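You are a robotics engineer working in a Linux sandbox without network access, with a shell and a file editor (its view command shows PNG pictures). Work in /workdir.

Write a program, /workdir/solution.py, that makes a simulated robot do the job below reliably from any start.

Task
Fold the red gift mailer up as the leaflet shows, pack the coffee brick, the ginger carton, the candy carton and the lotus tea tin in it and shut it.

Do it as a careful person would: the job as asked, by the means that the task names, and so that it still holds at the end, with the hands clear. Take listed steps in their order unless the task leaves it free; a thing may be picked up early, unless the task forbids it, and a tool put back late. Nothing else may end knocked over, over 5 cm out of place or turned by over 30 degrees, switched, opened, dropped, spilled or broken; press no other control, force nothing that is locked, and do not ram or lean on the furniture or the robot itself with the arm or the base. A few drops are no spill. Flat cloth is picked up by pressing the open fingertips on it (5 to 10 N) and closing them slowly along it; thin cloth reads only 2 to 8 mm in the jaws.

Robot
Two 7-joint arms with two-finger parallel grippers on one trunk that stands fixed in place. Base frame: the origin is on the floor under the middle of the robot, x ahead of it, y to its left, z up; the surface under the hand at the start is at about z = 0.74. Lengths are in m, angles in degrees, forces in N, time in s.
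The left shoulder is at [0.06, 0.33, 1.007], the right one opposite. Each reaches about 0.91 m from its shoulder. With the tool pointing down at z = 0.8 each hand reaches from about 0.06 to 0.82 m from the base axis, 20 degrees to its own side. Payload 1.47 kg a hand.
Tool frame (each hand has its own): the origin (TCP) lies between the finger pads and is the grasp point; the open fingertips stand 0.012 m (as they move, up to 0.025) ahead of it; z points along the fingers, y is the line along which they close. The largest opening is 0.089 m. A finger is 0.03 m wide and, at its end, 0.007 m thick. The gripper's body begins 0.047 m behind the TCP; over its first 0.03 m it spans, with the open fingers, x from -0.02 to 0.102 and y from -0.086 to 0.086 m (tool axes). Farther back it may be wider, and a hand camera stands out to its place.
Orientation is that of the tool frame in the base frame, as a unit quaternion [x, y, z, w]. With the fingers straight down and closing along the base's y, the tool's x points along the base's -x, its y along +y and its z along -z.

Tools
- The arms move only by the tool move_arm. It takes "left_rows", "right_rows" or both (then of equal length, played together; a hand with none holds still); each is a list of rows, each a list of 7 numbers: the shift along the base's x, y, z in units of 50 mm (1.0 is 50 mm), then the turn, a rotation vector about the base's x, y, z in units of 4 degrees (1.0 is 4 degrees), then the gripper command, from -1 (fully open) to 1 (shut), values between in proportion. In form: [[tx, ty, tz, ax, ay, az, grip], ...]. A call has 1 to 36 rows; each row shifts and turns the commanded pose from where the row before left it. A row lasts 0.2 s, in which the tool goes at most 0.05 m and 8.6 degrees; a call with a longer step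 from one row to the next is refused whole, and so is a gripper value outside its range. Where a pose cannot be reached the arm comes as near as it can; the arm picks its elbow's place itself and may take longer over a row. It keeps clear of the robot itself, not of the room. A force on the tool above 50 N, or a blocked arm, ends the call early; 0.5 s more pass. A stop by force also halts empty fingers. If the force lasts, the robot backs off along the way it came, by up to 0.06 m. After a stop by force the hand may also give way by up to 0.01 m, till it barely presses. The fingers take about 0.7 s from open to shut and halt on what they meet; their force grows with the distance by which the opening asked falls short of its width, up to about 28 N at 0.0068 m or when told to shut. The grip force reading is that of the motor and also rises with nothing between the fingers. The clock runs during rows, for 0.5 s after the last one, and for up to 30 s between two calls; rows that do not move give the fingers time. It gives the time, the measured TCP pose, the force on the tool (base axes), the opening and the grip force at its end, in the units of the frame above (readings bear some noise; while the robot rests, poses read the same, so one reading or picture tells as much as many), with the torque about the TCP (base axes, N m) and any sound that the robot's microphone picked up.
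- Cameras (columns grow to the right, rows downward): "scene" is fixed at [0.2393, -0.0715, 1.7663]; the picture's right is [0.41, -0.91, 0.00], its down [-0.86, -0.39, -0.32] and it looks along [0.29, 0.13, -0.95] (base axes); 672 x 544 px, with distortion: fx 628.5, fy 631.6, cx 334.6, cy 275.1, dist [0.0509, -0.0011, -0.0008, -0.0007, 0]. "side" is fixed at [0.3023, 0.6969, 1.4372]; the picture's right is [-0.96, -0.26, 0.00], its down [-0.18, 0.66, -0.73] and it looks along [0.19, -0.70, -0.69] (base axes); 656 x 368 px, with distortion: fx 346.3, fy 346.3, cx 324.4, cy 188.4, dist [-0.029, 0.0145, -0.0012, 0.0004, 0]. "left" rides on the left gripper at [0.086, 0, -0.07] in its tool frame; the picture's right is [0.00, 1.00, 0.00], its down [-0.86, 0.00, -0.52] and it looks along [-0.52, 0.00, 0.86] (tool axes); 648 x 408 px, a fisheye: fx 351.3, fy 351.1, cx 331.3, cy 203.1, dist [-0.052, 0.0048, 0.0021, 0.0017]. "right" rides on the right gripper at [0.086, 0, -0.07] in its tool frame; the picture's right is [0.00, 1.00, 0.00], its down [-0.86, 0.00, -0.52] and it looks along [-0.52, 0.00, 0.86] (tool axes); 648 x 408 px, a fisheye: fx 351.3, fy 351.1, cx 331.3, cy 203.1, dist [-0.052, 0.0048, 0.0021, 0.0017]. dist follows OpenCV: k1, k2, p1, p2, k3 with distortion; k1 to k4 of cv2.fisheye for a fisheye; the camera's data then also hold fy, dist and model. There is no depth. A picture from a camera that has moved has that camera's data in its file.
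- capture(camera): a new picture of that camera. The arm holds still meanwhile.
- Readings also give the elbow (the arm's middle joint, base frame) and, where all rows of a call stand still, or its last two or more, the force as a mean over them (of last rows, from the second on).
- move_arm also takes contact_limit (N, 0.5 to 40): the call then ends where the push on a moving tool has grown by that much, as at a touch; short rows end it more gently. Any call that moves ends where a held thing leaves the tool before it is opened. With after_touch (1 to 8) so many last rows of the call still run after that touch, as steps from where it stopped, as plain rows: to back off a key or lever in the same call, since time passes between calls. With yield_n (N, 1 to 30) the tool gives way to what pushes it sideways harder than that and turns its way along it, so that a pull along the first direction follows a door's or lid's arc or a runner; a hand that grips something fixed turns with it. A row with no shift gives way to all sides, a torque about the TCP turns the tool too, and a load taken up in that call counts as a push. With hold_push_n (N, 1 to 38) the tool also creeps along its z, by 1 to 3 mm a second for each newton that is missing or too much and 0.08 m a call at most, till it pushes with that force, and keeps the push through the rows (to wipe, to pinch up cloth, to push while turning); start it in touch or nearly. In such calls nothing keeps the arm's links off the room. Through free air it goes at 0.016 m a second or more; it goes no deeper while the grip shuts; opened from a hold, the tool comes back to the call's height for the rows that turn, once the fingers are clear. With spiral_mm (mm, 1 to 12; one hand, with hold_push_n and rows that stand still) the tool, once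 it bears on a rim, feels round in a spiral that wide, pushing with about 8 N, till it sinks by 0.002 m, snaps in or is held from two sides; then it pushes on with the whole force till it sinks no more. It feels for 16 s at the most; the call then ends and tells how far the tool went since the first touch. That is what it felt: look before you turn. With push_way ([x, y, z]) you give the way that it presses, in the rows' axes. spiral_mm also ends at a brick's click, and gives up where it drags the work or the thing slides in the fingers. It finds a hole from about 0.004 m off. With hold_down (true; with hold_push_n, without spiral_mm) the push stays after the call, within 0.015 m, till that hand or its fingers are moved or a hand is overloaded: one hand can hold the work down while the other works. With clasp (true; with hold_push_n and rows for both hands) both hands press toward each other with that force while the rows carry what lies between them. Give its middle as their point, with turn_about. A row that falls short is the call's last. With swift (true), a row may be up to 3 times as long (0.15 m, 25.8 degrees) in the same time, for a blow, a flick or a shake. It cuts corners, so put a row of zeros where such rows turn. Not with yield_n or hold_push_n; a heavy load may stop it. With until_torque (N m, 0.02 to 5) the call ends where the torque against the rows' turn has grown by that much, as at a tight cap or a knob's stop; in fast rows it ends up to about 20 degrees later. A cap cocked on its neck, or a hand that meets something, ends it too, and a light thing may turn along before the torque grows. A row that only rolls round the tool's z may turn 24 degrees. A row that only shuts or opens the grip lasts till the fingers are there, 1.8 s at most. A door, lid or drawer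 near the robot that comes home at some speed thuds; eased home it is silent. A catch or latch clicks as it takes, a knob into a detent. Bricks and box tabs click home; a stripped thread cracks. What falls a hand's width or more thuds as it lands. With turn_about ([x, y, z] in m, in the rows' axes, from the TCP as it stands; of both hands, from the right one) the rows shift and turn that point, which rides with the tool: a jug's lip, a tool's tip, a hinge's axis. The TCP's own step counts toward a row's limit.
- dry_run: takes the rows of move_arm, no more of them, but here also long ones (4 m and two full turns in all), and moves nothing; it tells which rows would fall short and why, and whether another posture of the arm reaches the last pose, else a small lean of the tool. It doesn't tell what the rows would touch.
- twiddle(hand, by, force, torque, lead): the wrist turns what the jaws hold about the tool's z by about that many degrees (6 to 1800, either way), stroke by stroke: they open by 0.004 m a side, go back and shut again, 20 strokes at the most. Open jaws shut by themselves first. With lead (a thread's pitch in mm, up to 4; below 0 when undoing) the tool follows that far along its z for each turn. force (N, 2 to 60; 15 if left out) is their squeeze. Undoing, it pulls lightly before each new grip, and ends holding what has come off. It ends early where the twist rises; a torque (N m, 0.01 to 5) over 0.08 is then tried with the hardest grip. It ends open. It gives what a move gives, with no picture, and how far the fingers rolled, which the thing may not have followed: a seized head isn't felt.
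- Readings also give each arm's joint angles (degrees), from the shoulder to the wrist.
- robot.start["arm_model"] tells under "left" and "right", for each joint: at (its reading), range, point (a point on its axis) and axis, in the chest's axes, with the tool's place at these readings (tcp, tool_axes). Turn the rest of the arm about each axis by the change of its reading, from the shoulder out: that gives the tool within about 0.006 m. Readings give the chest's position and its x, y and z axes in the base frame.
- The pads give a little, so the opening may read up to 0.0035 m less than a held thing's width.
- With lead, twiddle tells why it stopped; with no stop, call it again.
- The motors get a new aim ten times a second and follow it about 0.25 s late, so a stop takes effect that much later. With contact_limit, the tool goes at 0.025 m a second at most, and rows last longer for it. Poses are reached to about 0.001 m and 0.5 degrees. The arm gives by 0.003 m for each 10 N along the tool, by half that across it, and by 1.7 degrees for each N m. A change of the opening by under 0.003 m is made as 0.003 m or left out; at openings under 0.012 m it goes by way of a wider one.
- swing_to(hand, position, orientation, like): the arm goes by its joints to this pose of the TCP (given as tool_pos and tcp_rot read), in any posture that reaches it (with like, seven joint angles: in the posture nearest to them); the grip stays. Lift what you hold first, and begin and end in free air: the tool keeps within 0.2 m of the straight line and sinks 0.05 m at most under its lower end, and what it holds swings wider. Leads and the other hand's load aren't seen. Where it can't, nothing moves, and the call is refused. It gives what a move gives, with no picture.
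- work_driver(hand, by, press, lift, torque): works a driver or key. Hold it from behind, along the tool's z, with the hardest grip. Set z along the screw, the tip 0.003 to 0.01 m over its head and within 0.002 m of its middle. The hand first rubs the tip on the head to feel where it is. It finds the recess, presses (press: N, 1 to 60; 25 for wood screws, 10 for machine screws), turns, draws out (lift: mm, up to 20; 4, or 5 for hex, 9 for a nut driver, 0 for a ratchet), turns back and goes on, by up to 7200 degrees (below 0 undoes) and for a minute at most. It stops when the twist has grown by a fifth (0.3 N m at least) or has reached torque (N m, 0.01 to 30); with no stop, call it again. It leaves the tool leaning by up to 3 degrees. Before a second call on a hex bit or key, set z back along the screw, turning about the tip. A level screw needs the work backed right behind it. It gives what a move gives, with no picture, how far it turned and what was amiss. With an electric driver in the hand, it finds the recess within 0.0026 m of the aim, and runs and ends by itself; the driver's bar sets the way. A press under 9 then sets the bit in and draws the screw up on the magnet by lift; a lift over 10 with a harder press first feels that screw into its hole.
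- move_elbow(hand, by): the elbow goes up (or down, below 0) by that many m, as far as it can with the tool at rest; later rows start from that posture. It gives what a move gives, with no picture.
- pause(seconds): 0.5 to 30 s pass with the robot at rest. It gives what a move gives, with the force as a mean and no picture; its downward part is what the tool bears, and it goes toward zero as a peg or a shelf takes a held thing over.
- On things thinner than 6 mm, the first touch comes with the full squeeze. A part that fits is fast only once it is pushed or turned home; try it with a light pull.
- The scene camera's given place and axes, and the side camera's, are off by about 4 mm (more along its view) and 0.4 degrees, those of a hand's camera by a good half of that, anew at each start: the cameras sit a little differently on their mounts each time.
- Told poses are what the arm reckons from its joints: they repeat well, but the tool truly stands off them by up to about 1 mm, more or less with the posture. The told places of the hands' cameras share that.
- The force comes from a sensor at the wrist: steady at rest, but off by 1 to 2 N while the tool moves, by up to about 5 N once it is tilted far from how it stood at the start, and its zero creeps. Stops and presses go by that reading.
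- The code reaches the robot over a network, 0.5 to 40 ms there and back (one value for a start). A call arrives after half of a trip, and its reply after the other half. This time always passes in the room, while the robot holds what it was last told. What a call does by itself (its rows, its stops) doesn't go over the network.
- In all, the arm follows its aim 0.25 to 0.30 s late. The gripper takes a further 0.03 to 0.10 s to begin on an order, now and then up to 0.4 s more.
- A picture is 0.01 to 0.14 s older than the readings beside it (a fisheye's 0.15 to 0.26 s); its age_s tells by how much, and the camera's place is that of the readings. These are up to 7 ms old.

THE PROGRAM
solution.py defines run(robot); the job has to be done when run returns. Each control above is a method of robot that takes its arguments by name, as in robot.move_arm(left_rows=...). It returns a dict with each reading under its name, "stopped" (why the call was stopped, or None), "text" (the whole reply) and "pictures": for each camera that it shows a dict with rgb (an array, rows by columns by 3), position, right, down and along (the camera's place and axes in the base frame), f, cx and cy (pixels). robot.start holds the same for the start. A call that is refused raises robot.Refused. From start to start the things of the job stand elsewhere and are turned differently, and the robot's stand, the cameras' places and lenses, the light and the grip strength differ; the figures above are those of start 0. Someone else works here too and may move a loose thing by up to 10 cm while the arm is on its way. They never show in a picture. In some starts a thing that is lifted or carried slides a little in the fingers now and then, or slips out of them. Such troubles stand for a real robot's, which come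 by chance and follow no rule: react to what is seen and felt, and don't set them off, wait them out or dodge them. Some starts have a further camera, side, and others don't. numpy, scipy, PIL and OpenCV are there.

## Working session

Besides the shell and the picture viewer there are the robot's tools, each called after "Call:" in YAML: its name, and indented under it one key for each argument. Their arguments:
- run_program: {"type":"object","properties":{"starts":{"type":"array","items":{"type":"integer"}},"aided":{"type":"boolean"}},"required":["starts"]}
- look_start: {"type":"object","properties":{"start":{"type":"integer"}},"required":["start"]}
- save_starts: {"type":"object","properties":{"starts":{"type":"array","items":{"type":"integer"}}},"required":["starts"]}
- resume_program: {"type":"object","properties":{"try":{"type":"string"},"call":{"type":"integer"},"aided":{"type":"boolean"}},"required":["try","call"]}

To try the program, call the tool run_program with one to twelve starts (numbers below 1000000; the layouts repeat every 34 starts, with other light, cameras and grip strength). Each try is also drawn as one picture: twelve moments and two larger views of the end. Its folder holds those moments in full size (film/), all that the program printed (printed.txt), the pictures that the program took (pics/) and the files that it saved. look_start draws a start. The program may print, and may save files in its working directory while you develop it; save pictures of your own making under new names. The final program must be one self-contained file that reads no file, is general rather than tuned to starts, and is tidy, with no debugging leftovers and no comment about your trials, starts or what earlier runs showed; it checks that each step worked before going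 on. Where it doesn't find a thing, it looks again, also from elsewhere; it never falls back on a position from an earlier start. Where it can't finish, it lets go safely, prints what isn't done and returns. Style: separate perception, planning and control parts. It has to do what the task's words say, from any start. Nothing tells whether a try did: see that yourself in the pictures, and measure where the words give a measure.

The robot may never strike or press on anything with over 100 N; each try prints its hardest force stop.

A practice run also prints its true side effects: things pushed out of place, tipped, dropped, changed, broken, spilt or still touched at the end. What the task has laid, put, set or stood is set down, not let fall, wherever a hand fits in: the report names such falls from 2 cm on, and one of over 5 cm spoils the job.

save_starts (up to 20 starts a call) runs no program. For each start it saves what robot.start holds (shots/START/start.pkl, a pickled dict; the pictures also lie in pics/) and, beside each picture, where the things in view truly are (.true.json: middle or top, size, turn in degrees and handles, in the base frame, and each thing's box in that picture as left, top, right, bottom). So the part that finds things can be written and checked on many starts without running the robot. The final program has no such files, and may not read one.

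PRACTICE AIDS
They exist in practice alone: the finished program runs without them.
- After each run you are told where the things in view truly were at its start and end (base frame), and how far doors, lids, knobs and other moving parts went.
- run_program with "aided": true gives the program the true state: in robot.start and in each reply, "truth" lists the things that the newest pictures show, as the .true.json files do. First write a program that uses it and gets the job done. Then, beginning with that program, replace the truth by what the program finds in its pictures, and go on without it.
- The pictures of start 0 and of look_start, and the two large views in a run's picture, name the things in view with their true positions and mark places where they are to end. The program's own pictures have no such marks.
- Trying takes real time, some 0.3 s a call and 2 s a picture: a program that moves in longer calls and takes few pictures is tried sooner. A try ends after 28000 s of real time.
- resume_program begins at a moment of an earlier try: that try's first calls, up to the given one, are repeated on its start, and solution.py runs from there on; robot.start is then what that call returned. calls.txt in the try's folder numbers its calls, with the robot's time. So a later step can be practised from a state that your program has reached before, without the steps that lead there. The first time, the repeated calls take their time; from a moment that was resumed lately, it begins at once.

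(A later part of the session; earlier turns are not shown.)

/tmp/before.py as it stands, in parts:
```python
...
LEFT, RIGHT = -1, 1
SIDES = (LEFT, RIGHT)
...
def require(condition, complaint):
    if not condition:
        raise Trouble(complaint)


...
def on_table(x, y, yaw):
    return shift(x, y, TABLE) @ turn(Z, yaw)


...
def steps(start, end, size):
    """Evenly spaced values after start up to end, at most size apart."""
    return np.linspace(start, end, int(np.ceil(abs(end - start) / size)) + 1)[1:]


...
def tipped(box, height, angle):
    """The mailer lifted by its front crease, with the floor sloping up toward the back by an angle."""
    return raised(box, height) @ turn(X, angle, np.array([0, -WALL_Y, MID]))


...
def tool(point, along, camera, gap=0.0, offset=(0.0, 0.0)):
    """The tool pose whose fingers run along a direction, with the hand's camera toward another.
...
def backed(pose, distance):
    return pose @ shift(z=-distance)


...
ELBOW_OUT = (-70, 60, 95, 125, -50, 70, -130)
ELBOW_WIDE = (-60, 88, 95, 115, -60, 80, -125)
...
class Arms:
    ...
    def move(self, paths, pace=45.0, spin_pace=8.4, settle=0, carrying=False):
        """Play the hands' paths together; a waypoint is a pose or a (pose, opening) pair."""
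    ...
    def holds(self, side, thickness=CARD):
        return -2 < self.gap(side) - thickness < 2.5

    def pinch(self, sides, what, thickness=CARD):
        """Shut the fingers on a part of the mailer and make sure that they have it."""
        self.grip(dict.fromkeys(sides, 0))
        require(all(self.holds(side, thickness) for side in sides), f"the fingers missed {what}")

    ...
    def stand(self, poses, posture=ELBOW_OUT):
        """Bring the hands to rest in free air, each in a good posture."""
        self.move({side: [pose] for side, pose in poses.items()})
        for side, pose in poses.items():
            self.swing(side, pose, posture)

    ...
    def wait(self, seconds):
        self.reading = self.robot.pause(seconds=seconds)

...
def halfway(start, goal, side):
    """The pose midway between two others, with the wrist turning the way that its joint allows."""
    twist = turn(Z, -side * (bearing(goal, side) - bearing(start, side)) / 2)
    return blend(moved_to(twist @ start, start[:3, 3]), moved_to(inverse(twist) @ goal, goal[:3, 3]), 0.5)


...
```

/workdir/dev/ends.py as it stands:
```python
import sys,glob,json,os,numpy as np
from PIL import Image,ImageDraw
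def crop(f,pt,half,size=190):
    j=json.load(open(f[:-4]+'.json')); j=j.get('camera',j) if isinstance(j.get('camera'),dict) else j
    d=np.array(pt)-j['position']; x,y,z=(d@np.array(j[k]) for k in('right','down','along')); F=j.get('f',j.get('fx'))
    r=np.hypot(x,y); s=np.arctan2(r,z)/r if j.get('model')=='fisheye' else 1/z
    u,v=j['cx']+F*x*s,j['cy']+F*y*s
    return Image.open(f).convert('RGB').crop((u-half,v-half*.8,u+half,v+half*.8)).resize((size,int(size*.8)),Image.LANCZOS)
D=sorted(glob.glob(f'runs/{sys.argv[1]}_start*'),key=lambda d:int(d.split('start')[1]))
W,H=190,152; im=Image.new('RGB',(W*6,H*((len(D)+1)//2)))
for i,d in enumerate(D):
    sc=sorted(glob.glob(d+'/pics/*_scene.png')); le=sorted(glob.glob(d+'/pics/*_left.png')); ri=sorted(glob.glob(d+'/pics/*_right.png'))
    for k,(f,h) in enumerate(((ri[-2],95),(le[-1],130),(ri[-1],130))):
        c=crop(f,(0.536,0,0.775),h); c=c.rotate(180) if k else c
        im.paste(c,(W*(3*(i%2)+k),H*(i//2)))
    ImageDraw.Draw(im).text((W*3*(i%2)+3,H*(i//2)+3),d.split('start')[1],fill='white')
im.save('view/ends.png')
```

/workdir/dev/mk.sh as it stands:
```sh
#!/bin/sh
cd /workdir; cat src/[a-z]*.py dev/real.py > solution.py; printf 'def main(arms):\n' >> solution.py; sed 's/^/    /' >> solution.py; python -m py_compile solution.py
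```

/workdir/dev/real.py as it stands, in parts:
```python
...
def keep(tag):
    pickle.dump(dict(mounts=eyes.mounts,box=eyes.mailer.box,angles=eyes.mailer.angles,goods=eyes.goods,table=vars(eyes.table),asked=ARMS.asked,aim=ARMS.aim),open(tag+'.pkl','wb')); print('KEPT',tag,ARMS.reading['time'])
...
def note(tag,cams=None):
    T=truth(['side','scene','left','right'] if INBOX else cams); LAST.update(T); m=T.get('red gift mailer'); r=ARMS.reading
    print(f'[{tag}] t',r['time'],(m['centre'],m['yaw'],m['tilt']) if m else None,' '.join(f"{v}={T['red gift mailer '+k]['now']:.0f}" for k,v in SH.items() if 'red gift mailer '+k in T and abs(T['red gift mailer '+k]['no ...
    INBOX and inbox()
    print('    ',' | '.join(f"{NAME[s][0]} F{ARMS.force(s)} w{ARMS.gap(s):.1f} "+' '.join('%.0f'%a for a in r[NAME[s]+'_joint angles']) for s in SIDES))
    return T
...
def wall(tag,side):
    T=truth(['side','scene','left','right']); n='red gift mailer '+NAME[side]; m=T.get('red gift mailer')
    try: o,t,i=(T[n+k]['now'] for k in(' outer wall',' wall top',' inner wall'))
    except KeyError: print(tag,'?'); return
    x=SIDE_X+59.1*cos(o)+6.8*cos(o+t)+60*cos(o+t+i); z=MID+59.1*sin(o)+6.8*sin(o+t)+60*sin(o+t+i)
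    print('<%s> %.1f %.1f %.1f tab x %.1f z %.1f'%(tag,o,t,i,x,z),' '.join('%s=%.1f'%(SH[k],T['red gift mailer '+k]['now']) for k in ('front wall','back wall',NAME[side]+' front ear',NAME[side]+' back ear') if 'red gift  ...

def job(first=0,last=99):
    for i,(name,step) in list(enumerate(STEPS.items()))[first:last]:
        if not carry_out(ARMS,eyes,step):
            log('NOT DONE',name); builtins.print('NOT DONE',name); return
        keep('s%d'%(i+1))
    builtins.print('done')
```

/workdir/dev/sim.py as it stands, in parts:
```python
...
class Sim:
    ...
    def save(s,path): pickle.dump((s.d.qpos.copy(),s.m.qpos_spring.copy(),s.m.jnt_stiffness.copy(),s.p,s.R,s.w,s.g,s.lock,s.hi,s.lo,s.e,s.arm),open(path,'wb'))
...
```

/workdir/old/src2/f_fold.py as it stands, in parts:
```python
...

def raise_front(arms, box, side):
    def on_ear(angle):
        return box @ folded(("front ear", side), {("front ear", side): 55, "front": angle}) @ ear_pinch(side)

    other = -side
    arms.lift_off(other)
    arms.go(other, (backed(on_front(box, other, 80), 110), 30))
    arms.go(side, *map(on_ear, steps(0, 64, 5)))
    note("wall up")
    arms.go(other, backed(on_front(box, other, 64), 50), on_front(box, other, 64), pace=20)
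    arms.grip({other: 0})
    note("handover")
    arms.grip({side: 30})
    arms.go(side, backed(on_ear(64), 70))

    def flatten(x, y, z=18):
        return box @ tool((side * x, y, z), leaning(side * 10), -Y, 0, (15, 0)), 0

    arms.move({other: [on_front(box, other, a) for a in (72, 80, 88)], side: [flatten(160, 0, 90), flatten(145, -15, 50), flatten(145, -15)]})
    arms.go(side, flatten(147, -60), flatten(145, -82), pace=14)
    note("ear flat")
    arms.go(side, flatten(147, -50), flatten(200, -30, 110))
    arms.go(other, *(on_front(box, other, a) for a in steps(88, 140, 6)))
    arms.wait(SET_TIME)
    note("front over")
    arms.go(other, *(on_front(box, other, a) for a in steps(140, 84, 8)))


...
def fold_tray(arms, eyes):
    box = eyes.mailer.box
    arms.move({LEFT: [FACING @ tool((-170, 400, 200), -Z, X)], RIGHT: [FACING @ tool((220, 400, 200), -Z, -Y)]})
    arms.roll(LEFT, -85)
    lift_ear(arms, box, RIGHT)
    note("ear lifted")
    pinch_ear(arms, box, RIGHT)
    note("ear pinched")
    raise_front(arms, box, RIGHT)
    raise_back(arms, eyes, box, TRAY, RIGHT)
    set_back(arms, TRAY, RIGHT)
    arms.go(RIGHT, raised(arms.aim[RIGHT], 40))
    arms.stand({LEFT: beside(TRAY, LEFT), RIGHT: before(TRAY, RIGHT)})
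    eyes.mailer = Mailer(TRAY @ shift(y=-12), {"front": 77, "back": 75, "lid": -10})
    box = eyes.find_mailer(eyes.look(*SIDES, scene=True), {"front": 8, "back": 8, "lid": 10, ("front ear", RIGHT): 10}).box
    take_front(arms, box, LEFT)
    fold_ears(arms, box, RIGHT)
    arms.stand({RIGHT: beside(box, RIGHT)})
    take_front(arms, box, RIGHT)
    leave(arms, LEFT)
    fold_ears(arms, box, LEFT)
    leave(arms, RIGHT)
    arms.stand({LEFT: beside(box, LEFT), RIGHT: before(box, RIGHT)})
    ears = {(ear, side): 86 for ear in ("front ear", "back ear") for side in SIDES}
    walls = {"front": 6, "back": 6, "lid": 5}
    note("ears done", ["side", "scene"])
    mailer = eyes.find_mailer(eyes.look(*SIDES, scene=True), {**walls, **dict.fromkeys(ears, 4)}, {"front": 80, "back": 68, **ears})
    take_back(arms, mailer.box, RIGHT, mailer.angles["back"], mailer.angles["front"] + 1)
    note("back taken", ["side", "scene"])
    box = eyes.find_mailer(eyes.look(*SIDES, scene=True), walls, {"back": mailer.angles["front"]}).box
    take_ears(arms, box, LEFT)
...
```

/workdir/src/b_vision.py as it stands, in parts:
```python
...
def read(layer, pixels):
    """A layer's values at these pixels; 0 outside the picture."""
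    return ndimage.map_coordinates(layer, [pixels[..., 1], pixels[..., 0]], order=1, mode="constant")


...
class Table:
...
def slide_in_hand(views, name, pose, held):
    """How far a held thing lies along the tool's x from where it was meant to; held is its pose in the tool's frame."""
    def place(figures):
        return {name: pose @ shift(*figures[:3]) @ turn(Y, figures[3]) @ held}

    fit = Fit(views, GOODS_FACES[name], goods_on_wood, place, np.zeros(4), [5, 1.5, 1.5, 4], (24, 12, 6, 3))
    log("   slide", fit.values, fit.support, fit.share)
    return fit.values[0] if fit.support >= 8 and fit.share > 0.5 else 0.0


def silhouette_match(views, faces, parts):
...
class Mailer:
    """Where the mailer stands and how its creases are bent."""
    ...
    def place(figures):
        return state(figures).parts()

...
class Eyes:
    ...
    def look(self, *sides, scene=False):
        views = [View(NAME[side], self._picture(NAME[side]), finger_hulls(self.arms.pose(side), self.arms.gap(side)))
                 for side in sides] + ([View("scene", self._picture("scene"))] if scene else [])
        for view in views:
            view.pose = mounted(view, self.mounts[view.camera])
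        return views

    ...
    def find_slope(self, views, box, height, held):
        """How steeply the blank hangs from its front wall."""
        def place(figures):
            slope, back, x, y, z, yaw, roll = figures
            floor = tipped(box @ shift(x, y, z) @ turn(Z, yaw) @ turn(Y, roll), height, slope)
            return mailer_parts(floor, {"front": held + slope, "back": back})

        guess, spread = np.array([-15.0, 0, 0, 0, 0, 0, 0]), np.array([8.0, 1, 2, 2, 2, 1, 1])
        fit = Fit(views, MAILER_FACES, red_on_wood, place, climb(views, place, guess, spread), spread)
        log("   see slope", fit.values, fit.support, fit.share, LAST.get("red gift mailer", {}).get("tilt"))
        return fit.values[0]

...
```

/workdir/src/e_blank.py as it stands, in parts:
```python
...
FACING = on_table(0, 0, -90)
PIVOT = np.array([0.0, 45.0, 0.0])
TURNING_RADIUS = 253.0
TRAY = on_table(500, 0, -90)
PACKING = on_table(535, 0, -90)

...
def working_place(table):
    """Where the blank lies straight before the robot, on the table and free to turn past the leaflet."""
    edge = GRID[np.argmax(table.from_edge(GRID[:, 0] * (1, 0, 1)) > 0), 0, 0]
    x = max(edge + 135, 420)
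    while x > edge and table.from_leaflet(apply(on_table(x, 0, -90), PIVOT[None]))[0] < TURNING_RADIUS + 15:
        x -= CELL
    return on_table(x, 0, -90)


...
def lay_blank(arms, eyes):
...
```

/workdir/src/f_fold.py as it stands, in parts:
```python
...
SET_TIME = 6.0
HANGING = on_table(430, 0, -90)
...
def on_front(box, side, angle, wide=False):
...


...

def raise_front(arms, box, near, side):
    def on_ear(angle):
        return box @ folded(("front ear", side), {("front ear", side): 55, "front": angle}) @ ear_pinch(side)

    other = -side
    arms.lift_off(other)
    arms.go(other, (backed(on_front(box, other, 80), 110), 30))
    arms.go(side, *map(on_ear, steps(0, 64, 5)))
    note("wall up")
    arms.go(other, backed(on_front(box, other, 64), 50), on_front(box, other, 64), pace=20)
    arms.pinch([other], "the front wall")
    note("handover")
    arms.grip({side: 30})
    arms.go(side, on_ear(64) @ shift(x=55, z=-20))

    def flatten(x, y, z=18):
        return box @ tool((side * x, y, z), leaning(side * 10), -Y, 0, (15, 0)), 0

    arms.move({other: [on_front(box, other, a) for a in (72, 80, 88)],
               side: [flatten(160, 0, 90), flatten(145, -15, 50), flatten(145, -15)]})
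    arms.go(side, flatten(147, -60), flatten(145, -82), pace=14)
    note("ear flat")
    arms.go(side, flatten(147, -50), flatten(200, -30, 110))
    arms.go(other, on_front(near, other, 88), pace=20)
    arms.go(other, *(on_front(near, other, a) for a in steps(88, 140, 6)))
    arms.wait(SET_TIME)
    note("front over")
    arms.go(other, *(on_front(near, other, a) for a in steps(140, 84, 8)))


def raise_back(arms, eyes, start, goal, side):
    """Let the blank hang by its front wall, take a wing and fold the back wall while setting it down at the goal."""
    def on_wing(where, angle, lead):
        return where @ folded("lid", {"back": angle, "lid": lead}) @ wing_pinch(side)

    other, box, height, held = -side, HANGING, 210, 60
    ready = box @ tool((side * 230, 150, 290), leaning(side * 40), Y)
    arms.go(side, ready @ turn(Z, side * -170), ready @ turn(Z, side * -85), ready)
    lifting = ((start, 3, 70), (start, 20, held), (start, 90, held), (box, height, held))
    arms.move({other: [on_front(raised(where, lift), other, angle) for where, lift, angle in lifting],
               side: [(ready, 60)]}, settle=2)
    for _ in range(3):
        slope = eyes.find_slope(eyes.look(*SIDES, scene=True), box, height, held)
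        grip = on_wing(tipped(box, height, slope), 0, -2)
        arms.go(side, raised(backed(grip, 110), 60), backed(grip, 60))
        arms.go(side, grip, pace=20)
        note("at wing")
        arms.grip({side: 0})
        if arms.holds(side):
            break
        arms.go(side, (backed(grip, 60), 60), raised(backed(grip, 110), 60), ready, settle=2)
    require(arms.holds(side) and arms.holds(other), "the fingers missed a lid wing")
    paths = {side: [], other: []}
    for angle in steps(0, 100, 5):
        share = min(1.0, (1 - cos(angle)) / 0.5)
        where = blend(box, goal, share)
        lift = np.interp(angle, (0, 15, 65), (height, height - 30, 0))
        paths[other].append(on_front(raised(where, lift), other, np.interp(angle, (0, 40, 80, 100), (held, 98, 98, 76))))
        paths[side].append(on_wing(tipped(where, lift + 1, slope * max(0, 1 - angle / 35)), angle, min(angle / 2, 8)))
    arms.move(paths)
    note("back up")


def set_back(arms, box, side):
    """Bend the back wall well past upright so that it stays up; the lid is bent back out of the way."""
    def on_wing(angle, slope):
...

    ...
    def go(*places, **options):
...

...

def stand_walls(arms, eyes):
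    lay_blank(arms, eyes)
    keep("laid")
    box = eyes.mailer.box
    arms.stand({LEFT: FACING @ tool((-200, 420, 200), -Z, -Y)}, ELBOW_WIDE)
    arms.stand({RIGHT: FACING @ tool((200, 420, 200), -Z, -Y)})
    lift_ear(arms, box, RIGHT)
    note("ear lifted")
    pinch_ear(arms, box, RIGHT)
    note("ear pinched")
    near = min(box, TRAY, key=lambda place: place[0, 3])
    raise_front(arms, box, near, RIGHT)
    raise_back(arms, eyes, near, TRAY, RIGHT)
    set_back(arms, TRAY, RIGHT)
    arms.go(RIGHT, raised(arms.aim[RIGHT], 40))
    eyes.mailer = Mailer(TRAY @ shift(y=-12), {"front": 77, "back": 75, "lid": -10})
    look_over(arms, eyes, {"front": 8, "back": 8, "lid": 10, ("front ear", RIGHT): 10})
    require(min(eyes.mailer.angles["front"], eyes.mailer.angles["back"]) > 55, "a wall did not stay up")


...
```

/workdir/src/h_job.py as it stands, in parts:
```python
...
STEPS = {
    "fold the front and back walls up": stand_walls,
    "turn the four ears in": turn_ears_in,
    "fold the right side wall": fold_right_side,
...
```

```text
truly, at the start (base frame, m): red gift mailer middle [0.552, 0.091, 0.741], turned -86.0 degrees; coffee brick middle [0.503, 0.396, 0.753], turned 123.0 degrees; red gift mailer inside top [0.556, 0.091, 0.743], turned -86.0 degrees; ginger carton middle [0.7, 0.356, 0.752], turned 31.0 degrees; candy carton middle [0.494, -0.384, 0.751], turned 148.0 degrees; lotus tea tin middle [0.726, -0.164, 0.753], turned -67.0 degrees; red gift mailer left front ear middle [0.454, 0.21, 0.741], turned to -0.0 degrees (shut 90.0, open 0.0); red gift mailer left outer wall middle [0.542, 0.223, 0.741], turned to -0.0 degrees (shut 90.0, open 0.0); red gift mailer left wall top middle [0.539, 0.256, 0.741], turned to 0.0 degrees (shut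 90.0, open 0.0); red gift mailer right front ear middle [0.473, -0.042, 0.741], turned to -0.0 degrees (shut 90.0, open 0.0); red gift mailer front wall middle [0.462, 0.084, 0.741], turned to 0.0 degrees (shut 90.0, open 0.0); red gift mailer left inner wall middle [0.537, 0.288, 0.741], turned to 0.0 degrees (shut 90.0, open 0.0); red gift mailer right inner wall middle [0.567, -0.107, 0.741], turned to 0.0 degrees (shut 90.0, open 0.0); red gift mailer right wall top middle [0.565, -0.075, 0.741], turned to 0.0 degrees (shut 90.0, open 0.0); red gift mailer right outer wall middle [0.562, -0.042, 0.741], turned to -0.0 degrees (shut 90.0, open 0.0); red gift mailer left back ear middle [0.631, 0.224, 0.741], turned to 0.0 degrees (shut 90.0, open 0.0)
truly, at the end (base frame, m): red gift mailer middle [0.536, 0.004, 0.741], turned -90.0 degrees; coffee brick middle [0.509, 0.04, 0.756], turned 90.0 degrees; red gift mailer inside top [0.54, 0.004, 0.743], turned -90.0 degrees; ginger carton middle [0.566, -0.033, 0.755], turned -90.0 degrees; candy carton middle [0.516, -0.043, 0.754], turned 90.0 degrees; lotus tea tin middle [0.567, 0.053, 0.756], turned -129.0 degrees; red gift mailer left wall top middle [0.536, 0.104, 0.801], turned to 89.8 degrees (shut 90.0, open 0.0); red gift mailer right wall top middle [0.537, -0.096, 0.8], turned to 91.5 degrees (shut 90.0, open 0.0); red gift mailer left front ear middle [0.502, 0.104, 0.77], turned to 89.5 degrees (shut 90.0, open 0.0); red gift mailer right front ear middle [0.503, -0.096, 0.77], turned to 89.5 degrees (shut 90.0, open 0.0); red gift mailer left outer wall middle [0.536, 0.108, 0.771], turned to 89.5 degrees (shut 90.0, open 0.0); red gift mailer right outer wall middle [0.537, -0.099, 0.771], turned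 to 89.5 degrees (shut 90.0, open 0.0); red gift mailer left lid wing middle [0.536, 0.097, 0.776], turned to 88.9 degrees (shut 90.0, open 0.0); red gift mailer right lid wing middle [0.537, -0.088, 0.776], turned to 88.9 degrees (shut 90.0, open 0.0); red gift mailer left inner wall middle [0.536, 0.101, 0.772], turned to 89.5 degrees (shut 90.0, open 0.0); red gift mailer right inner wall middle [0.537, -0.092, 0.771], turned to 87.8 degrees (shut 90.0, open 0.0)
truly, parts that move: red gift mailer left front ear turns from 90 (shut) to 0 (open) degrees: -0 at the start, -6.7 to 157.3 on the way, 89.5 at the end; red gift mailer left outer wall turns from 90 (shut) to 0 (open) degrees: -0 at the start, -0.3 to 90.5 on the way, 89.5 at the end; red gift mailer left wall top turns from 90 (shut) to 0 (open) degrees: 0 at the start, 0 to 98.3 on the way, 89.8 at the end; red gift mailer right front ear turns from 90 (shut) to 0 (open) degrees: -0 at the start, -32.9 to 156.2 on the way, 89.5 at the end; red gift mailer front wall turns from 90 (shut) to 0 (open) degrees: 0 at the start, 0 to 139.2 on the way, 89.2 at the end; red gift mailer left inner wall turns from 90 (shut) to 0 (open) degrees: 0 at the start, 0 to 110.2 on the way, 89.5 at the end; red gift mailer right inner wall turns from 90 (shut) to 0 (open) degrees: 0 at the start, 0 to 109.2 on the way, 87.8 at the end; red gift mailer right wall top turns from 90 (shut) to 0 (open) degrees: 0 at the start, 0 to 98.3 on the way, 91.5 at the end
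The mailer is folded, packed and shut.

start 131: the program ran to its end; ended at 614 s after 393 calls; force stops 0; side effects: none; picture: runs/073_start131/film.png
truly, at the start (base frame, m): red gift mailer middle [0.443, 0.064, 0.741], turned -89.0 degrees; coffee brick middle [0.425, 0.443, 0.753], turned -164.0 degrees; red gift mailer inside top [0.447, 0.064, 0.743], turned -89.0 degrees; ginger carton middle [0.574, 0.295, 0.752], turned -59.0 degrees; candy carton middle [0.548, -0.379, 0.751], turned -20.0 degrees; lotus tea tin middle [0.685, -0.245, 0.753], turned -127.0 degrees; red gift mailer left wall top middle [0.44, 0.23, 0.741], turned to 0.0 degrees (shut 90.0, open 0.0); red gift mailer left inner wall middle [0.44, 0.262, 0.741], turned to 0.0 degrees (shut 90.0, open 0.0); red gift mailer left outer wall middle [0.441, 0.197, 0.741], turned to -0.0 degrees (shut 90.0, open 0.0); red gift mailer right wall top middle [0.445, -0.102, 0.741], turned to 0.0 degrees (shut 90.0, open 0.0); red gift mailer left back ear middle [0.53, 0.192, 0.741], turned to 0.0 degrees (shut 90.0, open 0.0); red gift mailer right inner wall middle [0.446, -0.134, 0.741], turned to 0.0 degrees (shut 90.0, open 0.0); red gift mailer right outer wall middle [0.445, -0.069, 0.741], turned to -0.0 degrees (shut 90.0, open 0.0); red gift mailer right back ear middle [0.534, -0.062, 0.741], turned to 0.0 degrees (shut 90.0, open 0.0); red gift mailer right front ear middle [0.356, -0.064, 0.741], turned to -0.0 degrees (shut 90.0, open 0.0); red gift mailer left front ear middle [0.352, 0.189, 0.741], turned to -0.0 degrees (shut 90.0, open 0.0)
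truly, at the end (base frame, m): red gift mailer middle [0.538, 0.002, 0.741], turned -90.0 degrees; coffee brick middle [0.511, 0.037, 0.756], turned 90.0 degrees; red gift mailer inside top [0.542, 0.002, 0.743], turned -90.0 degrees; ginger carton middle [0.569, -0.036, 0.755], turned -90.0 degrees; candy carton middle [0.518, -0.046, 0.754], turned -90.0 degrees; lotus tea tin middle [0.567, 0.05, 0.756], turned 173.0 degrees; red gift mailer right wall top middle [0.537, -0.098, 0.8], turned to 91.9 degrees (shut 90.0, open 0.0); red gift mailer left wall top middle [0.538, 0.102, 0.8], turned to 92.8 degrees (shut 90.0, open 0.0); red gift mailer right front ear middle [0.503, -0.098, 0.77], turned to 89.5 degrees (shut 90.0, open 0.0); red gift mailer left front ear middle [0.504, 0.102, 0.77], turned to 89.5 degrees (shut 90.0, open 0.0); red gift mailer right outer wall middle [0.537, -0.102, 0.771], turned to 89.5 degrees (shut 90.0, open 0.0); red gift mailer left outer wall middle [0.538, 0.106, 0.771], turned to 89.5 degrees (shut 90.0, open 0.0); red gift mailer right lid wing middle [0.537, -0.09, 0.776], turned to 88.9 degrees (shut 90.0, open 0.0); red gift mailer left lid wing middle [0.538, 0.094, 0.776], turned to 88.9 degrees (shut 90.0, open 0.0); red gift mailer right inner wall middle [0.537, -0.094, 0.771], turned to 87.4 degrees (shut 90.0, open 0.0); red gift mailer left inner wall middle [0.538, 0.098, 0.771], turned to 86.5 degrees (shut 90.0, open 0.0)
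truly, parts that move: red gift mailer left wall top turns from 90 (shut) to 0 (open) degrees: 0 at the start, 0 to 98.1 on the way, 92.8 at the end; red gift mailer left inner wall turns from 90 (shut) to 0 (open) degrees: 0 at the start, 0 to 109.9 on the way, 86.5 at the end; red gift mailer left outer wall turns from 90 (shut) to 0 (open) degrees: -0 at the start, -0.3 to 90.5 on the way, 89.5 at the end; red gift mailer right wall top turns from 90 (shut) to 0 (open) degrees: 0 at the start, 0 to 98.1 on the way, 91.9 at the end; red gift mailer left back ear turns from 90 (shut) to 0 (open) degrees: 0 at the start, -1 to 154.8 on the way, 89.5 at the end; red gift mailer right inner wall turns from 90 (shut) to 0 (open) degrees: 0 at the start, 0 to 109.5 on the way, 87.4 at the end; red gift mailer right outer wall turns from 90 (shut) to 0 (open) degrees: -0 at the start, -0 to 90.5 on the way, 89.5 at the end; red gift mailer right back ear turns from 90 (shut) to 0 (open) degrees: 0 at the start, -5.2 to 151.9 on the way, 89.5 at the end
The mailer is folded, packed and shut.

start 132: the program ran to its end; ended at 605 s after 396 calls; force stops 0; side effects: none; picture: runs/073_start132/film.png
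truly, at the start (base frame, m): red gift mailer middle [0.453, 0.03, 0.741], turned -85.0 degrees; coffee brick middle [0.485, 0.332, 0.753], turned 109.0 degrees; red gift mailer inside top [0.457, 0.03, 0.743], turned -85.0 degrees; ginger carton middle [0.606, 0.28, 0.752], turned -112.0 degrees; candy carton middle [0.518, -0.255, 0.751], turned 124.0 degrees; lotus tea tin middle [0.696, -0.305, 0.753], turned 53.0 degrees; red gift mailer left outer wall middle [0.44, 0.162, 0.742], turned to 0.0 degrees (shut 90.0, open 0.0); red gift mailer left wall top middle [0.437, 0.195, 0.742], turned to -0.0 degrees (shut 90.0, open 0.0); red gift mailer left inner wall middle [0.434, 0.227, 0.742], turned to -0.0 degrees (shut 90.0, open 0.0); red gift mailer left front ear middle [0.352, 0.148, 0.741], turned to -0.0 degrees (shut 90.0, open 0.0); red gift mailer left back ear middle [0.529, 0.165, 0.741], turned to 0.0 degrees (shut 90.0, open 0.0); red gift mailer front wall middle [0.363, 0.021, 0.742], turned to 0.0 degrees (shut 90.0, open 0.0); red gift mailer back wall middle [0.542, 0.039, 0.741], turned to 0.0 degrees (shut 90.0, open 0.0); red gift mailer left lid wing middle [0.621, 0.16, 0.741], turned to 0.0 degrees (shut 90.0, open 0.0); red gift mailer right inner wall middle [0.471, -0.167, 0.742], turned to -0.0 degrees (shut 90.0, open 0.0); red gift mailer right wall top middle [0.468, -0.135, 0.742], turned to -0.0 degrees (shut 90.0, open 0.0)
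truly, at the end (base frame, m): red gift mailer middle [0.539, 0.002, 0.741], turned -90.0 degrees; coffee brick middle [0.512, 0.039, 0.756], turned 90.0 degrees; red gift mailer inside top [0.543, 0.002, 0.743], turned -90.0 degrees; ginger carton middle [0.567, -0.035, 0.755], turned -90.0 degrees; lotus tea tin middle [0.57, 0.051, 0.756], turned 114.0 degrees; red gift mailer right wall top middle [0.539, -0.098, 0.8], turned to 91.7 degrees (shut 90.0, open 0.0); red gift mailer left wall top middle [0.539, 0.102, 0.801], turned to 88.9 degrees (shut 90.0, open 0.0); red gift mailer right front ear middle [0.505, -0.098, 0.77], turned to 89.5 degrees (shut 90.0, open 0.0); red gift mailer left front ear middle [0.505, 0.102, 0.77], turned to 89.5 degrees (shut 90.0, open 0.0); red gift mailer right outer wall middle [0.539, -0.101, 0.771], turned to 89.5 degrees (shut 90.0, open 0.0); red gift mailer left outer wall middle [0.539, 0.106, 0.771], turned to 89.5 degrees (shut 90.0, open 0.0); red gift mailer right lid wing middle [0.539, -0.09, 0.776], turned to 88.9 degrees (shut 90.0, open 0.0); red gift mailer left lid wing middle [0.539, 0.095, 0.776], turned to 88.9 degrees (shut 90.0, open 0.0); red gift mailer right inner wall middle [0.539, -0.094, 0.771], turned to 87.6 degrees (shut 90.0, open 0.0); red gift mailer left inner wall middle [0.539, 0.099, 0.772], turned to 90.4 degrees (shut 90.0, open 0.0); red gift mailer right back ear middle [0.572, -0.098, 0.769], turned to 89.5 degrees (shut 90.0, open 0.0)
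truly, parts that move: red gift mailer left outer wall turns from 90 (shut) to 0 (open) degrees: 0 at the start, -0.3 to 90.5 on the way, 89.5 at the end; red gift mailer left wall top turns from 90 (shut) to 0 (open) degrees: -0 at the start, -0 to 98.1 on the way, 88.9 at the end; red gift mailer left inner wall turns from 90 (shut) to 0 (open) degrees: -0 at the start, -0 to 109.6 on the way, 90.4 at the end; red gift mailer left front ear turns from 90 (shut) to 0 (open) degrees: -0 at the start, -6.7 to 158.2 on the way, 89.5 at the end; red gift mailer left back ear turns from 90 (shut) to 0 (open) degrees: 0 at the start, -1 to 153.6 on the way, 89.5 at the end; red gift mailer front wall turns from 90 (shut) to 0 (open) degrees: 0 at the start, 0 to 139.4 on the way, 89.2 at the end; red gift mailer back wall turns from 90 (shut) to 0 (open) degrees: 0 at the start, -0.7 to 107 on the way, 91.2 at the end; red gift mailer left lid wing turns from 90 (shut) to 0 (open) degrees: 0 at the start, 0 to 93.4 on the way, 88.9 at the end
The mailer is folded, packed and shut.

start 133: the program ran to its end; ended at 361 s after 269 calls; force stops 0; side effects: none; picture: runs/073_start133/film.png
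truly, at the start (base frame, m): red gift mailer middle [0.525, 0.094, 0.741], turned -87.0 degrees; coffee brick middle [0.708, 0.323, 0.753], turned 153.0 degrees; red gift mailer inside top [0.529, 0.094, 0.743], turned -87.0 degrees; ginger carton middle [0.732, 0.448, 0.752], turned 174.0 degrees; candy carton middle [0.417, -0.236, 0.751], turned -43.0 degrees; lotus tea tin middle [0.708, -0.386, 0.753], turned -97.0 degrees; red gift mailer left inner wall middle [0.515, 0.292, 0.741], turned to 0.0 degrees (shut 90.0, open 0.0); red gift mailer left wall top middle [0.516, 0.26, 0.741], turned to 0.0 degrees (shut 90.0, open 0.0); red gift mailer left back ear middle [0.607, 0.225, 0.741], turned to 0.0 degrees (shut 90.0, open 0.0); red gift mailer left outer wall middle [0.518, 0.227, 0.741], turned to -0.0 degrees (shut 90.0, open 0.0); red gift mailer left lid wing middle [0.698, 0.217, 0.741], turned to 0.0 degrees (shut 90.0, open 0.0); red gift mailer left front ear middle [0.43, 0.216, 0.741], turned to -0.0 degrees (shut 90.0, open 0.0); red gift mailer right inner wall middle [0.535, -0.104, 0.741], turned to 0.0 degrees (shut 90.0, open 0.0); red gift mailer right front ear middle [0.442, -0.037, 0.741], turned to -0.0 degrees (shut 90.0, open 0.0); red gift mailer back wall middle [0.615, 0.099, 0.741], turned to -0.0 degrees (shut 90.0, open 0.0); red gift mailer right wall top middle [0.533, -0.072, 0.741], turned to 0.0 degrees (shut 90.0, open 0.0)
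truly, at the end (base frame, m): red gift mailer middle [0.502, -0.013, 0.742], turned -91.0 degrees; coffee brick middle [0.708, 0.323, 0.753], turned 153.0 degrees; red gift mailer inside top [0.506, -0.013, 0.743], turned -91.0 degrees; ginger carton middle [0.732, 0.448, 0.752], turned 174.0 degrees; candy carton middle [0.39, -0.305, 0.751], turned -90.0 degrees; lotus tea tin middle [0.708, -0.386, 0.753], turned -97.0 degrees; red gift mailer right front ear middle [0.422, -0.138, 0.764], turned to -2.8 degrees (shut 90.0, open 0.0); red gift mailer left front ear middle [0.429, 0.115, 0.765], turned to 0.1 degrees (shut 90.0, open 0.0); red gift mailer front wall middle [0.425, -0.011, 0.765], turned to 54.8 degrees (shut 90.0, open 0.0); red gift mailer right outer wall middle [0.499, -0.146, 0.742], turned to 0.0 degrees (shut 90.0, open 0.0); red gift mailer right wall top middle [0.499, -0.179, 0.742], turned to 0.1 degrees (shut 90.0, open 0.0); red gift mailer left outer wall middle [0.505, 0.12, 0.742], turned to 0.5 degrees (shut 90.0, open 0.0); red gift mailer left wall top middle [0.506, 0.153, 0.742], turned to 0.1 degrees (shut 90.0, open 0.0); red gift mailer right inner wall middle [0.498, -0.211, 0.742], turned to 0.0 degrees (shut 90.0, open 0.0); red gift mailer left inner wall middle [0.507, 0.185, 0.742], turned to 0.0 degrees (shut 90.0, open 0.0); red gift mailer right back ear middle [0.588, -0.142, 0.742], turned to 0.1 degrees (shut 90.0, open 0.0)
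truly, parts that move: red gift mailer left inner wall turns from 90 (shut) to 0 (open) degrees: 0 at the start, 0 to 0 on the way, 0 at the end; red gift mailer left wall top turns from 90 (shut) to 0 (open) degrees: 0 at the start, 0 to 0.1 on the way, 0.1 at the end; red gift mailer left back ear turns from 90 (shut) to 0 (open) degrees: 0 at the start, 0 to 0.1 on the way, 0.1 at the end; red gift mailer left outer wall turns from 90 (shut) to 0 (open) degrees: -0 at the start, -0 to 0.6 on the way, 0.5 at the end; red gift mailer left lid wing turns from 90 (shut) to 0 (open) degrees: 0 at the start, 0 to 0 on the way, 0 at the end; red gift mailer left front ear turns from 90 (shut) to 0 (open) degrees: -0 at the start, -6.7 to 0.1 on the way, 0.1 at the end; red gift mailer right inner wall turns from 90 (shut) to 0 (open) degrees: 0 at the start, 0 to 0 on the way, 0 at the end; red gift mailer right front ear turns from 90 (shut) to 0 (open) degrees: -0 at the start, -29.1 to 54.8 on the way, -2.8 at the end
Trouble: the fingers missed a lid wing
Trouble: the pad missed the ear's edge
Trouble: the pad missed the ear's edge
Not done: fold the front and back walls up; turn the four ears in; fold the right side wall; fold the left side wall; pack the coffee brick; pack the candy carton; pack the ginger carton; pack the lotus tea tin; tuck the lid's flaps in; press the lid shut
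```

```bash
cd /workdir && python dev/ends.py 073 2>&1 | tail -1; ls runs/073_start133/pics/*.png | xargs -n1 basename | tr '\n' ' '; echo; awk '$2>115 && $2<215' runs/073_start133/calls.txt | awk '{printf "%s:%s:%s ",$1,$2,substr($4,1,4)}'; ls runs/073_start133/film
```

```text
000_left.png 000_right.png 000_scene.png 000_side.png 012_left.png 013_right.png 014_scene.png 016_left.png 017_right.png 020_left.png 021_right.png 023_right.png 041_left.png 042_right.png 043_scene.png 054_left.png 055_right.png 056_scene.png 061_left.png 062_right.png 063_scene.png 065_left.png 066_right.png 069_left.png 070_right.png 118_left.png 119_right.png 120_scene.png 126_left.png 127_right.png 128_scene.png 134_left.png 135_right.png 136_scene.png 155_left.png 156_right.png 157_scene.png 159_left.png 160_right.png 162_left.png 163_right.png 169_left.png 170_right.png 171_scene.png 181_left.png 182_right.png 183_scene.png 188_left.png 189_right.png 190_scene.png 192_left.png 193_right.png 195_left.png 196_right.png 235_left.png 236_right.png 237_scene.png 239_left.png 240_right.png 242_left.png 243_right.png 248_left.png 249_right.png 250_scene.png 259_left.png 260_right.png 261_scene.png 266_left.png 267_right.png 268_scene.png 270_left.png 271_right.png 273_left.png 274_right.png 
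86:116.2:move 87:117.2:move 88:120.2:move 89:121.9:move 90:123.3:move 91:124.0:move 92:126.4:move 93:132.9:paus 94:135.0:move 95:141.0:move 96:143.1:move 97:145.1:move 98:145.1:capt 99:145.1:capt 100:145.2:capt 101:148.0:move 102:149.1:move 103:150.5:move 104:153.9:move 105:153.9:capt 106:153.9:capt 107:154.0:capt 108:156.8:move 109:157.9:move 110:159.5:move 111:162.9:move 112:162.9:capt 113:162.9:capt 114:162.9:capt 115:165.8:move 116:166.9:move 117:168.3:move 118:171.7:move 119:172.7:paus 120:174.2:move 121:175.8:move 122:179.2:swin 123:182.2:swin 124:184.6:swin 125:188.1:swin 126:190.9:move 127:191.7:move 128:192.8:swin 129:193.9:swin 130:193.9:capt 131:194.0:capt 132:194.0:capt 133:197.1:move 134:197.1:capt 135:197.1:capt 136:200.7:move 137:200.7:capt 138:200.8:capt 139:203.8:move 140:205.8:move 141:206.9:swin 142:207.9:swin 143:207.9:capt 144:208.0:capt 145:208.0:capt 146:210.4:move 147:211.5:move 148:214.5:move 00_0s.png
01_17s.png
02_48s.png
03_65s.png
04_89s.png
05_120s.png
06_163s.png
07_193s.png
08_219s.png
09_250s.png
10_316s.png
11_361s.png
```

View /workdir/runs/073_start133/film.png

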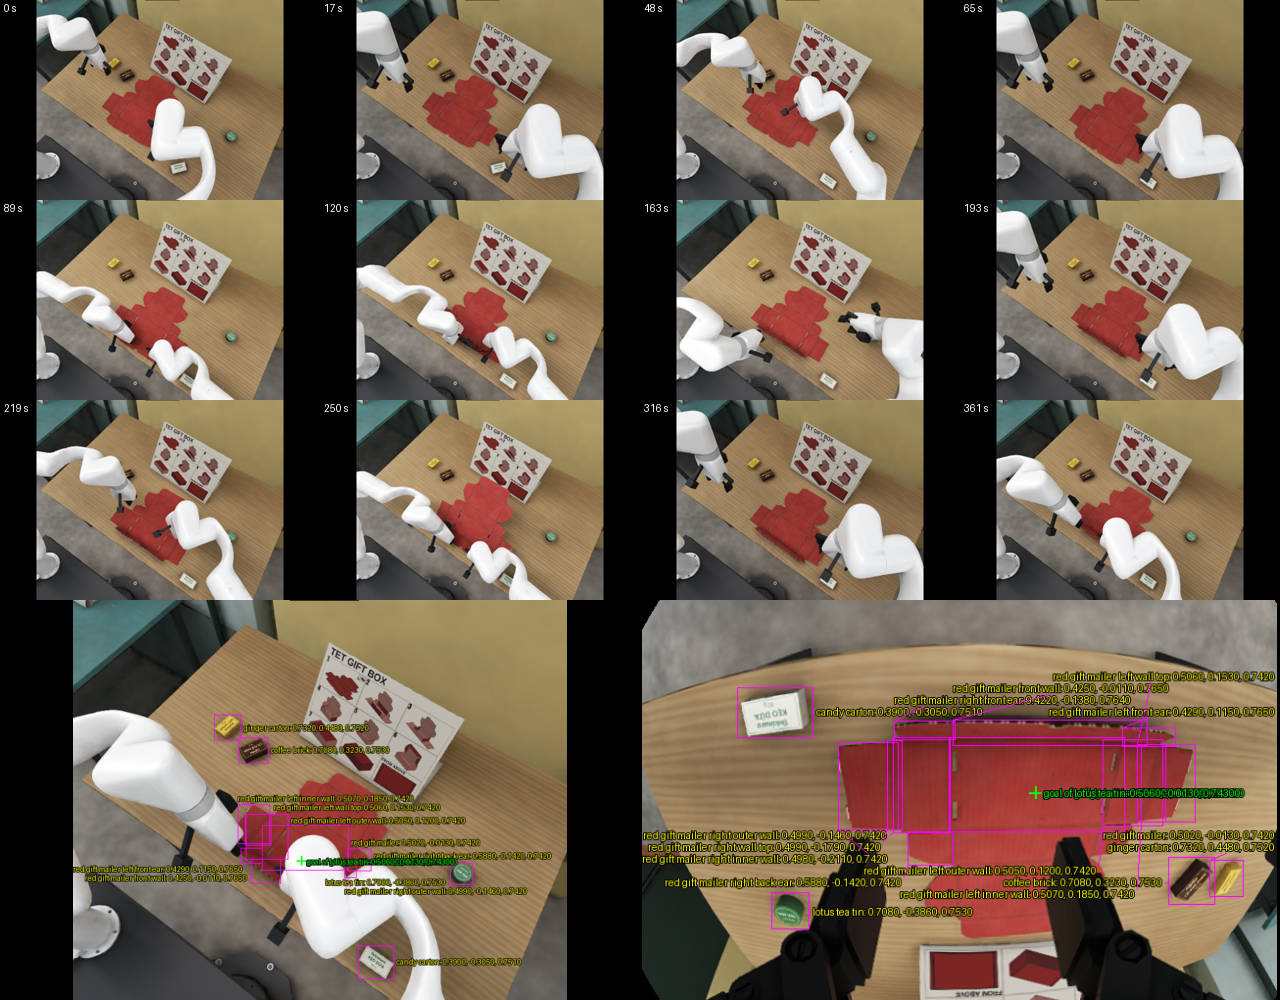

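```bash
cd /workdir && python - <<'EOF'
from PIL import Image
d='runs/073_start133/'
im=Image.new('RGB',(1296,408+400))
im.paste(Image.open(d+'pics/118_left.png'),(0,0)); im.paste(Image.open(d+'pics/119_right.png'),(648,0))
for i,f in enumerate(['film/05_120s.png','pics/120_scene.png','pics/136_scene.png']):
    a=Image.open(d+f); s=a.size[0]/672
    im.paste(a.crop((int(120*s),int(200*s),int(480*s),int(533*s))).resize((432,400)),(432*i,408))
im.save('view/x.png')
EOF
for s in 130 131 132; do awk '$4=="pause"{print $1,$2; getline; print; getline; print; getline; print; getline; print; exit}' runs/073_start$s/calls.txt | tr '\n' '|'; echo; done
```

```text
127 182.2|128 184.1 s move_arm|129 190.1 s move_arm|130 192.9 s move_arm|131 192.9 s capture|
122 175.7|123 177.7 s move_arm|124 184.0 s move_arm|125 186.9 s move_arm|126 186.9 s capture|
126 171.8|127 173.7 s move_arm|128 179.8 s move_arm|129 182.6 s move_arm|130 182.6 s capture|
```

View /workdir/view/x.png

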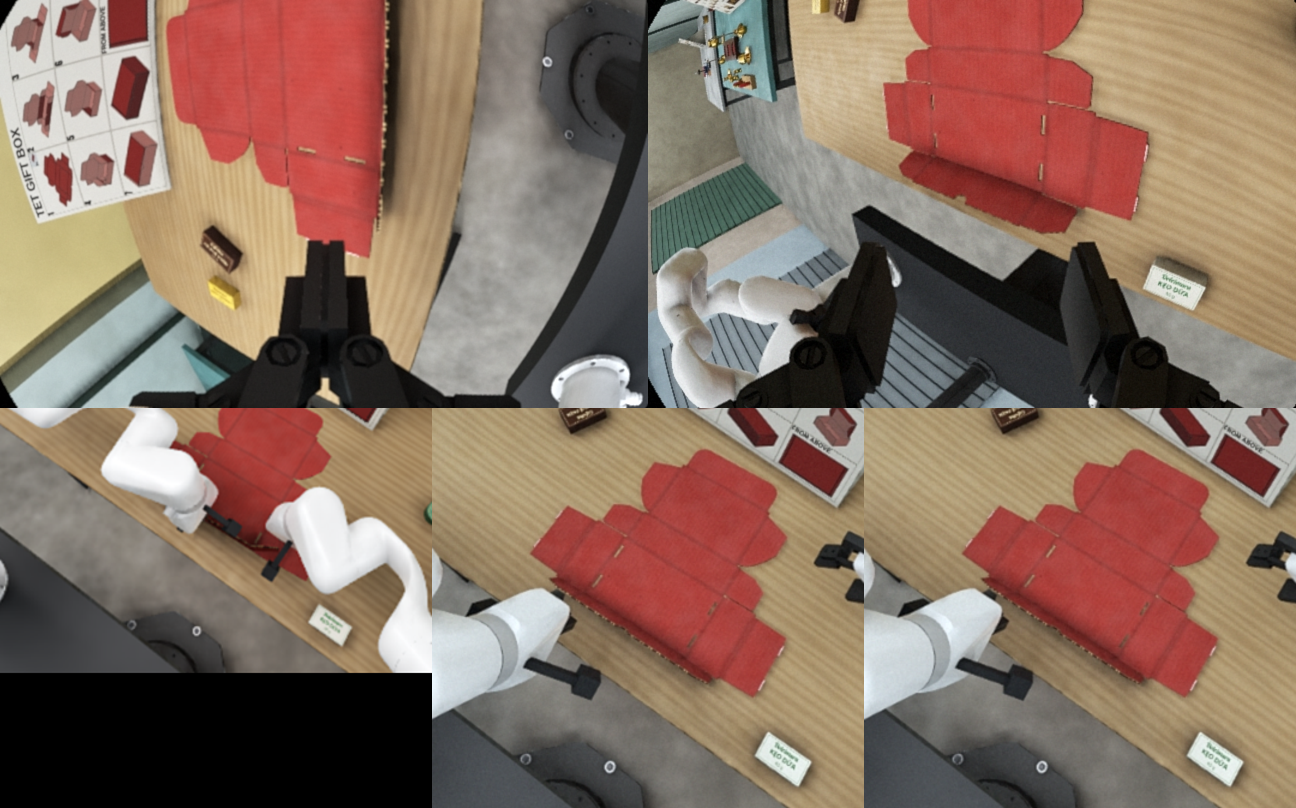

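```bash
cd /workdir && rm -rf old/src8 && cp -r src old/src8 && python - <<'EOF'
import glob
def sub(a,b):
    hits=[p for p in glob.glob('src/*.py') if a in open(p).read()]; assert len(hits)==1,a
    s=open(hits[0]).read(); assert s.count(a)==1,a; open(hits[0],'w').write(s.replace(a,b))
sub('def raise_front(arms, box, near, side):\n','def raise_front(arms, box, side):\n    """Raise the front wall by its pinched ear, hand the wall over and flatten the ear again."""\n')
sub('''    arms.go(other, on_front(near, other, 88), pace=20)
    arms.go(other, *(on_front(near, other, a) for a in steps(88, 140, 6)))
    arms.wait(SET_TIME)
    note("front over")
    arms.go(other, *(on_front(near, other, a) for a in steps(140, 84, 8)))
''','''

def set_front(arms, eyes, side):
    """Draw the blank straight by its pinched front wall and bend that well past upright so that it stays up."""
    box = on_table(np.clip(eyes.mailer.box[0, 3], NEAREST, TRAY[0, 3]), 0, -90)
    eyes.mailer = Mailer(box, {**eyes.mailer.angles, "front": 75})
    arms.go(side, on_front(box, side, 88), pace=20)
    arms.go(side, *(on_front(box, side, a) for a in steps(88, 140, 6)))
    arms.wait(SET_TIME)
    note("front over")
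    arms.go(side, *(on_front(box, side, a) for a in steps(140, 84, 8)))
''')
sub('''def raise_back(arms, eyes, start, goal, side):''','''def raise_back(arms, eyes, goal, side):''')
sub('''    other, box, height, held = -side, HANGING, 210, 60
''','''    other, start, box, height, held = -side, eyes.mailer.box, HANGING, 210, 60
''')
sub('''        slope = eyes.find_slope(eyes.look(*SIDES, scene=True), box, height, held)
        grip = on_wing(tipped(box, height, slope), 0, -2)
''','''        require(arms.holds(other), "the blank slipped out of the fingers")
        slope, back = eyes.find_slope(eyes.look(*SIDES, scene=True), box, height, held)
        grip = on_wing(tipped(box, height, slope), back, -2)
''')
sub('''    require(arms.holds(side) and arms.holds(other), "the fingers missed a lid wing")
''','''    require(arms.holds(side), "the fingers missed a lid wing")
''')
sub('''    arms.move(paths)
    note("back up")
''','''    arms.move(paths)
    note("back up")
    eyes.mailer = Mailer(goal, {"front": 75, "back": 10})
    require(all(map(arms.holds, SIDES)), "the blank slipped out of the fingers")
''')
sub('''        """How steeply the blank hangs from its front wall."""
''','''        """How steeply the blank hangs from its front wall, and how far its back wall is bent."""
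''')
sub('''        guess, spread = np.array([-15.0, 0, 0, 0, 0, 0, 0]), np.array([8.0, 1, 2, 2, 2, 1, 1])
''','''        bent = max(self.mailer.angles.get("back", 0), 0)
        guess, spread = np.array([-15.0, bent, 0, 0, 0, 0, 0]), np.array([8.0, 1 + bent / 3, 2, 2, 2, 1, 1])
''')
sub('''        return fit.values[0]

    def _fit_goods''','''        return fit.values[0], fit.values[1] if bent > 3 else 0.0

    def _fit_goods''')
sub('''def stand_walls(arms, eyes):
    lay_blank(arms, eyes)
    keep("laid")
    box = eyes.mailer.box
    arms.stand({LEFT: FACING @ tool((-200, 420, 200), -Z, -Y)}, ELBOW_WIDE)
    arms.stand({RIGHT: FACING @ tool((200, 420, 200), -Z, -Y)})
''','''def stand_ready(arms):
    """Bring the hands into the postures in which they fold the front and back walls."""
    for side, posture in ((LEFT, ELBOW_WIDE), (RIGHT, ELBOW_OUT)):
        arms.stand({side: FACING @ tool((side * 200, 420, 200), -Z, -Y)}, posture)


def fold_front_wall(arms, eyes):
    lay_blank(arms, eyes)
    keep("laid")
    box = eyes.mailer.box
    stand_ready(arms)
''')
sub('''    near = min(box, TRAY, key=lambda place: place[0, 3])
    raise_front(arms, box, near, RIGHT)
    raise_back(arms, eyes, near, TRAY, RIGHT)
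''','''    raise_front(arms, box, RIGHT)
    set_front(arms, eyes, LEFT)


def fold_back_wall(arms, eyes):
    if not arms.holds(LEFT):
        grip = on_front(eyes.mailer.box, LEFT, eyes.mailer.angles["front"] + 4)
        stand_ready(arms)
        arms.go(LEFT, (halfway(arms.aim[LEFT], backed(grip, 110), LEFT), 45), backed(grip, 110), backed(grip, 55))
        arms.go(LEFT, grip, pace=20)
        arms.pinch([LEFT], "the front wall")
        note("retaken")
        set_front(arms, eyes, LEFT)
    raise_back(arms, eyes, TRAY, RIGHT)
''')
sub('''    "fold the front and back walls up": stand_walls,
''','''    "fold the front wall up": fold_front_wall,
    "fold the back wall up": fold_back_wall,
''')
sub('''TURNING_RADIUS = 253.0
''','''TURNING_RADIUS = 253.0
NEAREST = 420.0
''')
sub('x = max(edge + 135, 420)','x = max(edge + 135, NEAREST)')
EOF
sh dev/mk.sh <<'EOF'
job(0,2)
note('end',['side','scene'])
EOF
```

```text
(no output)
```

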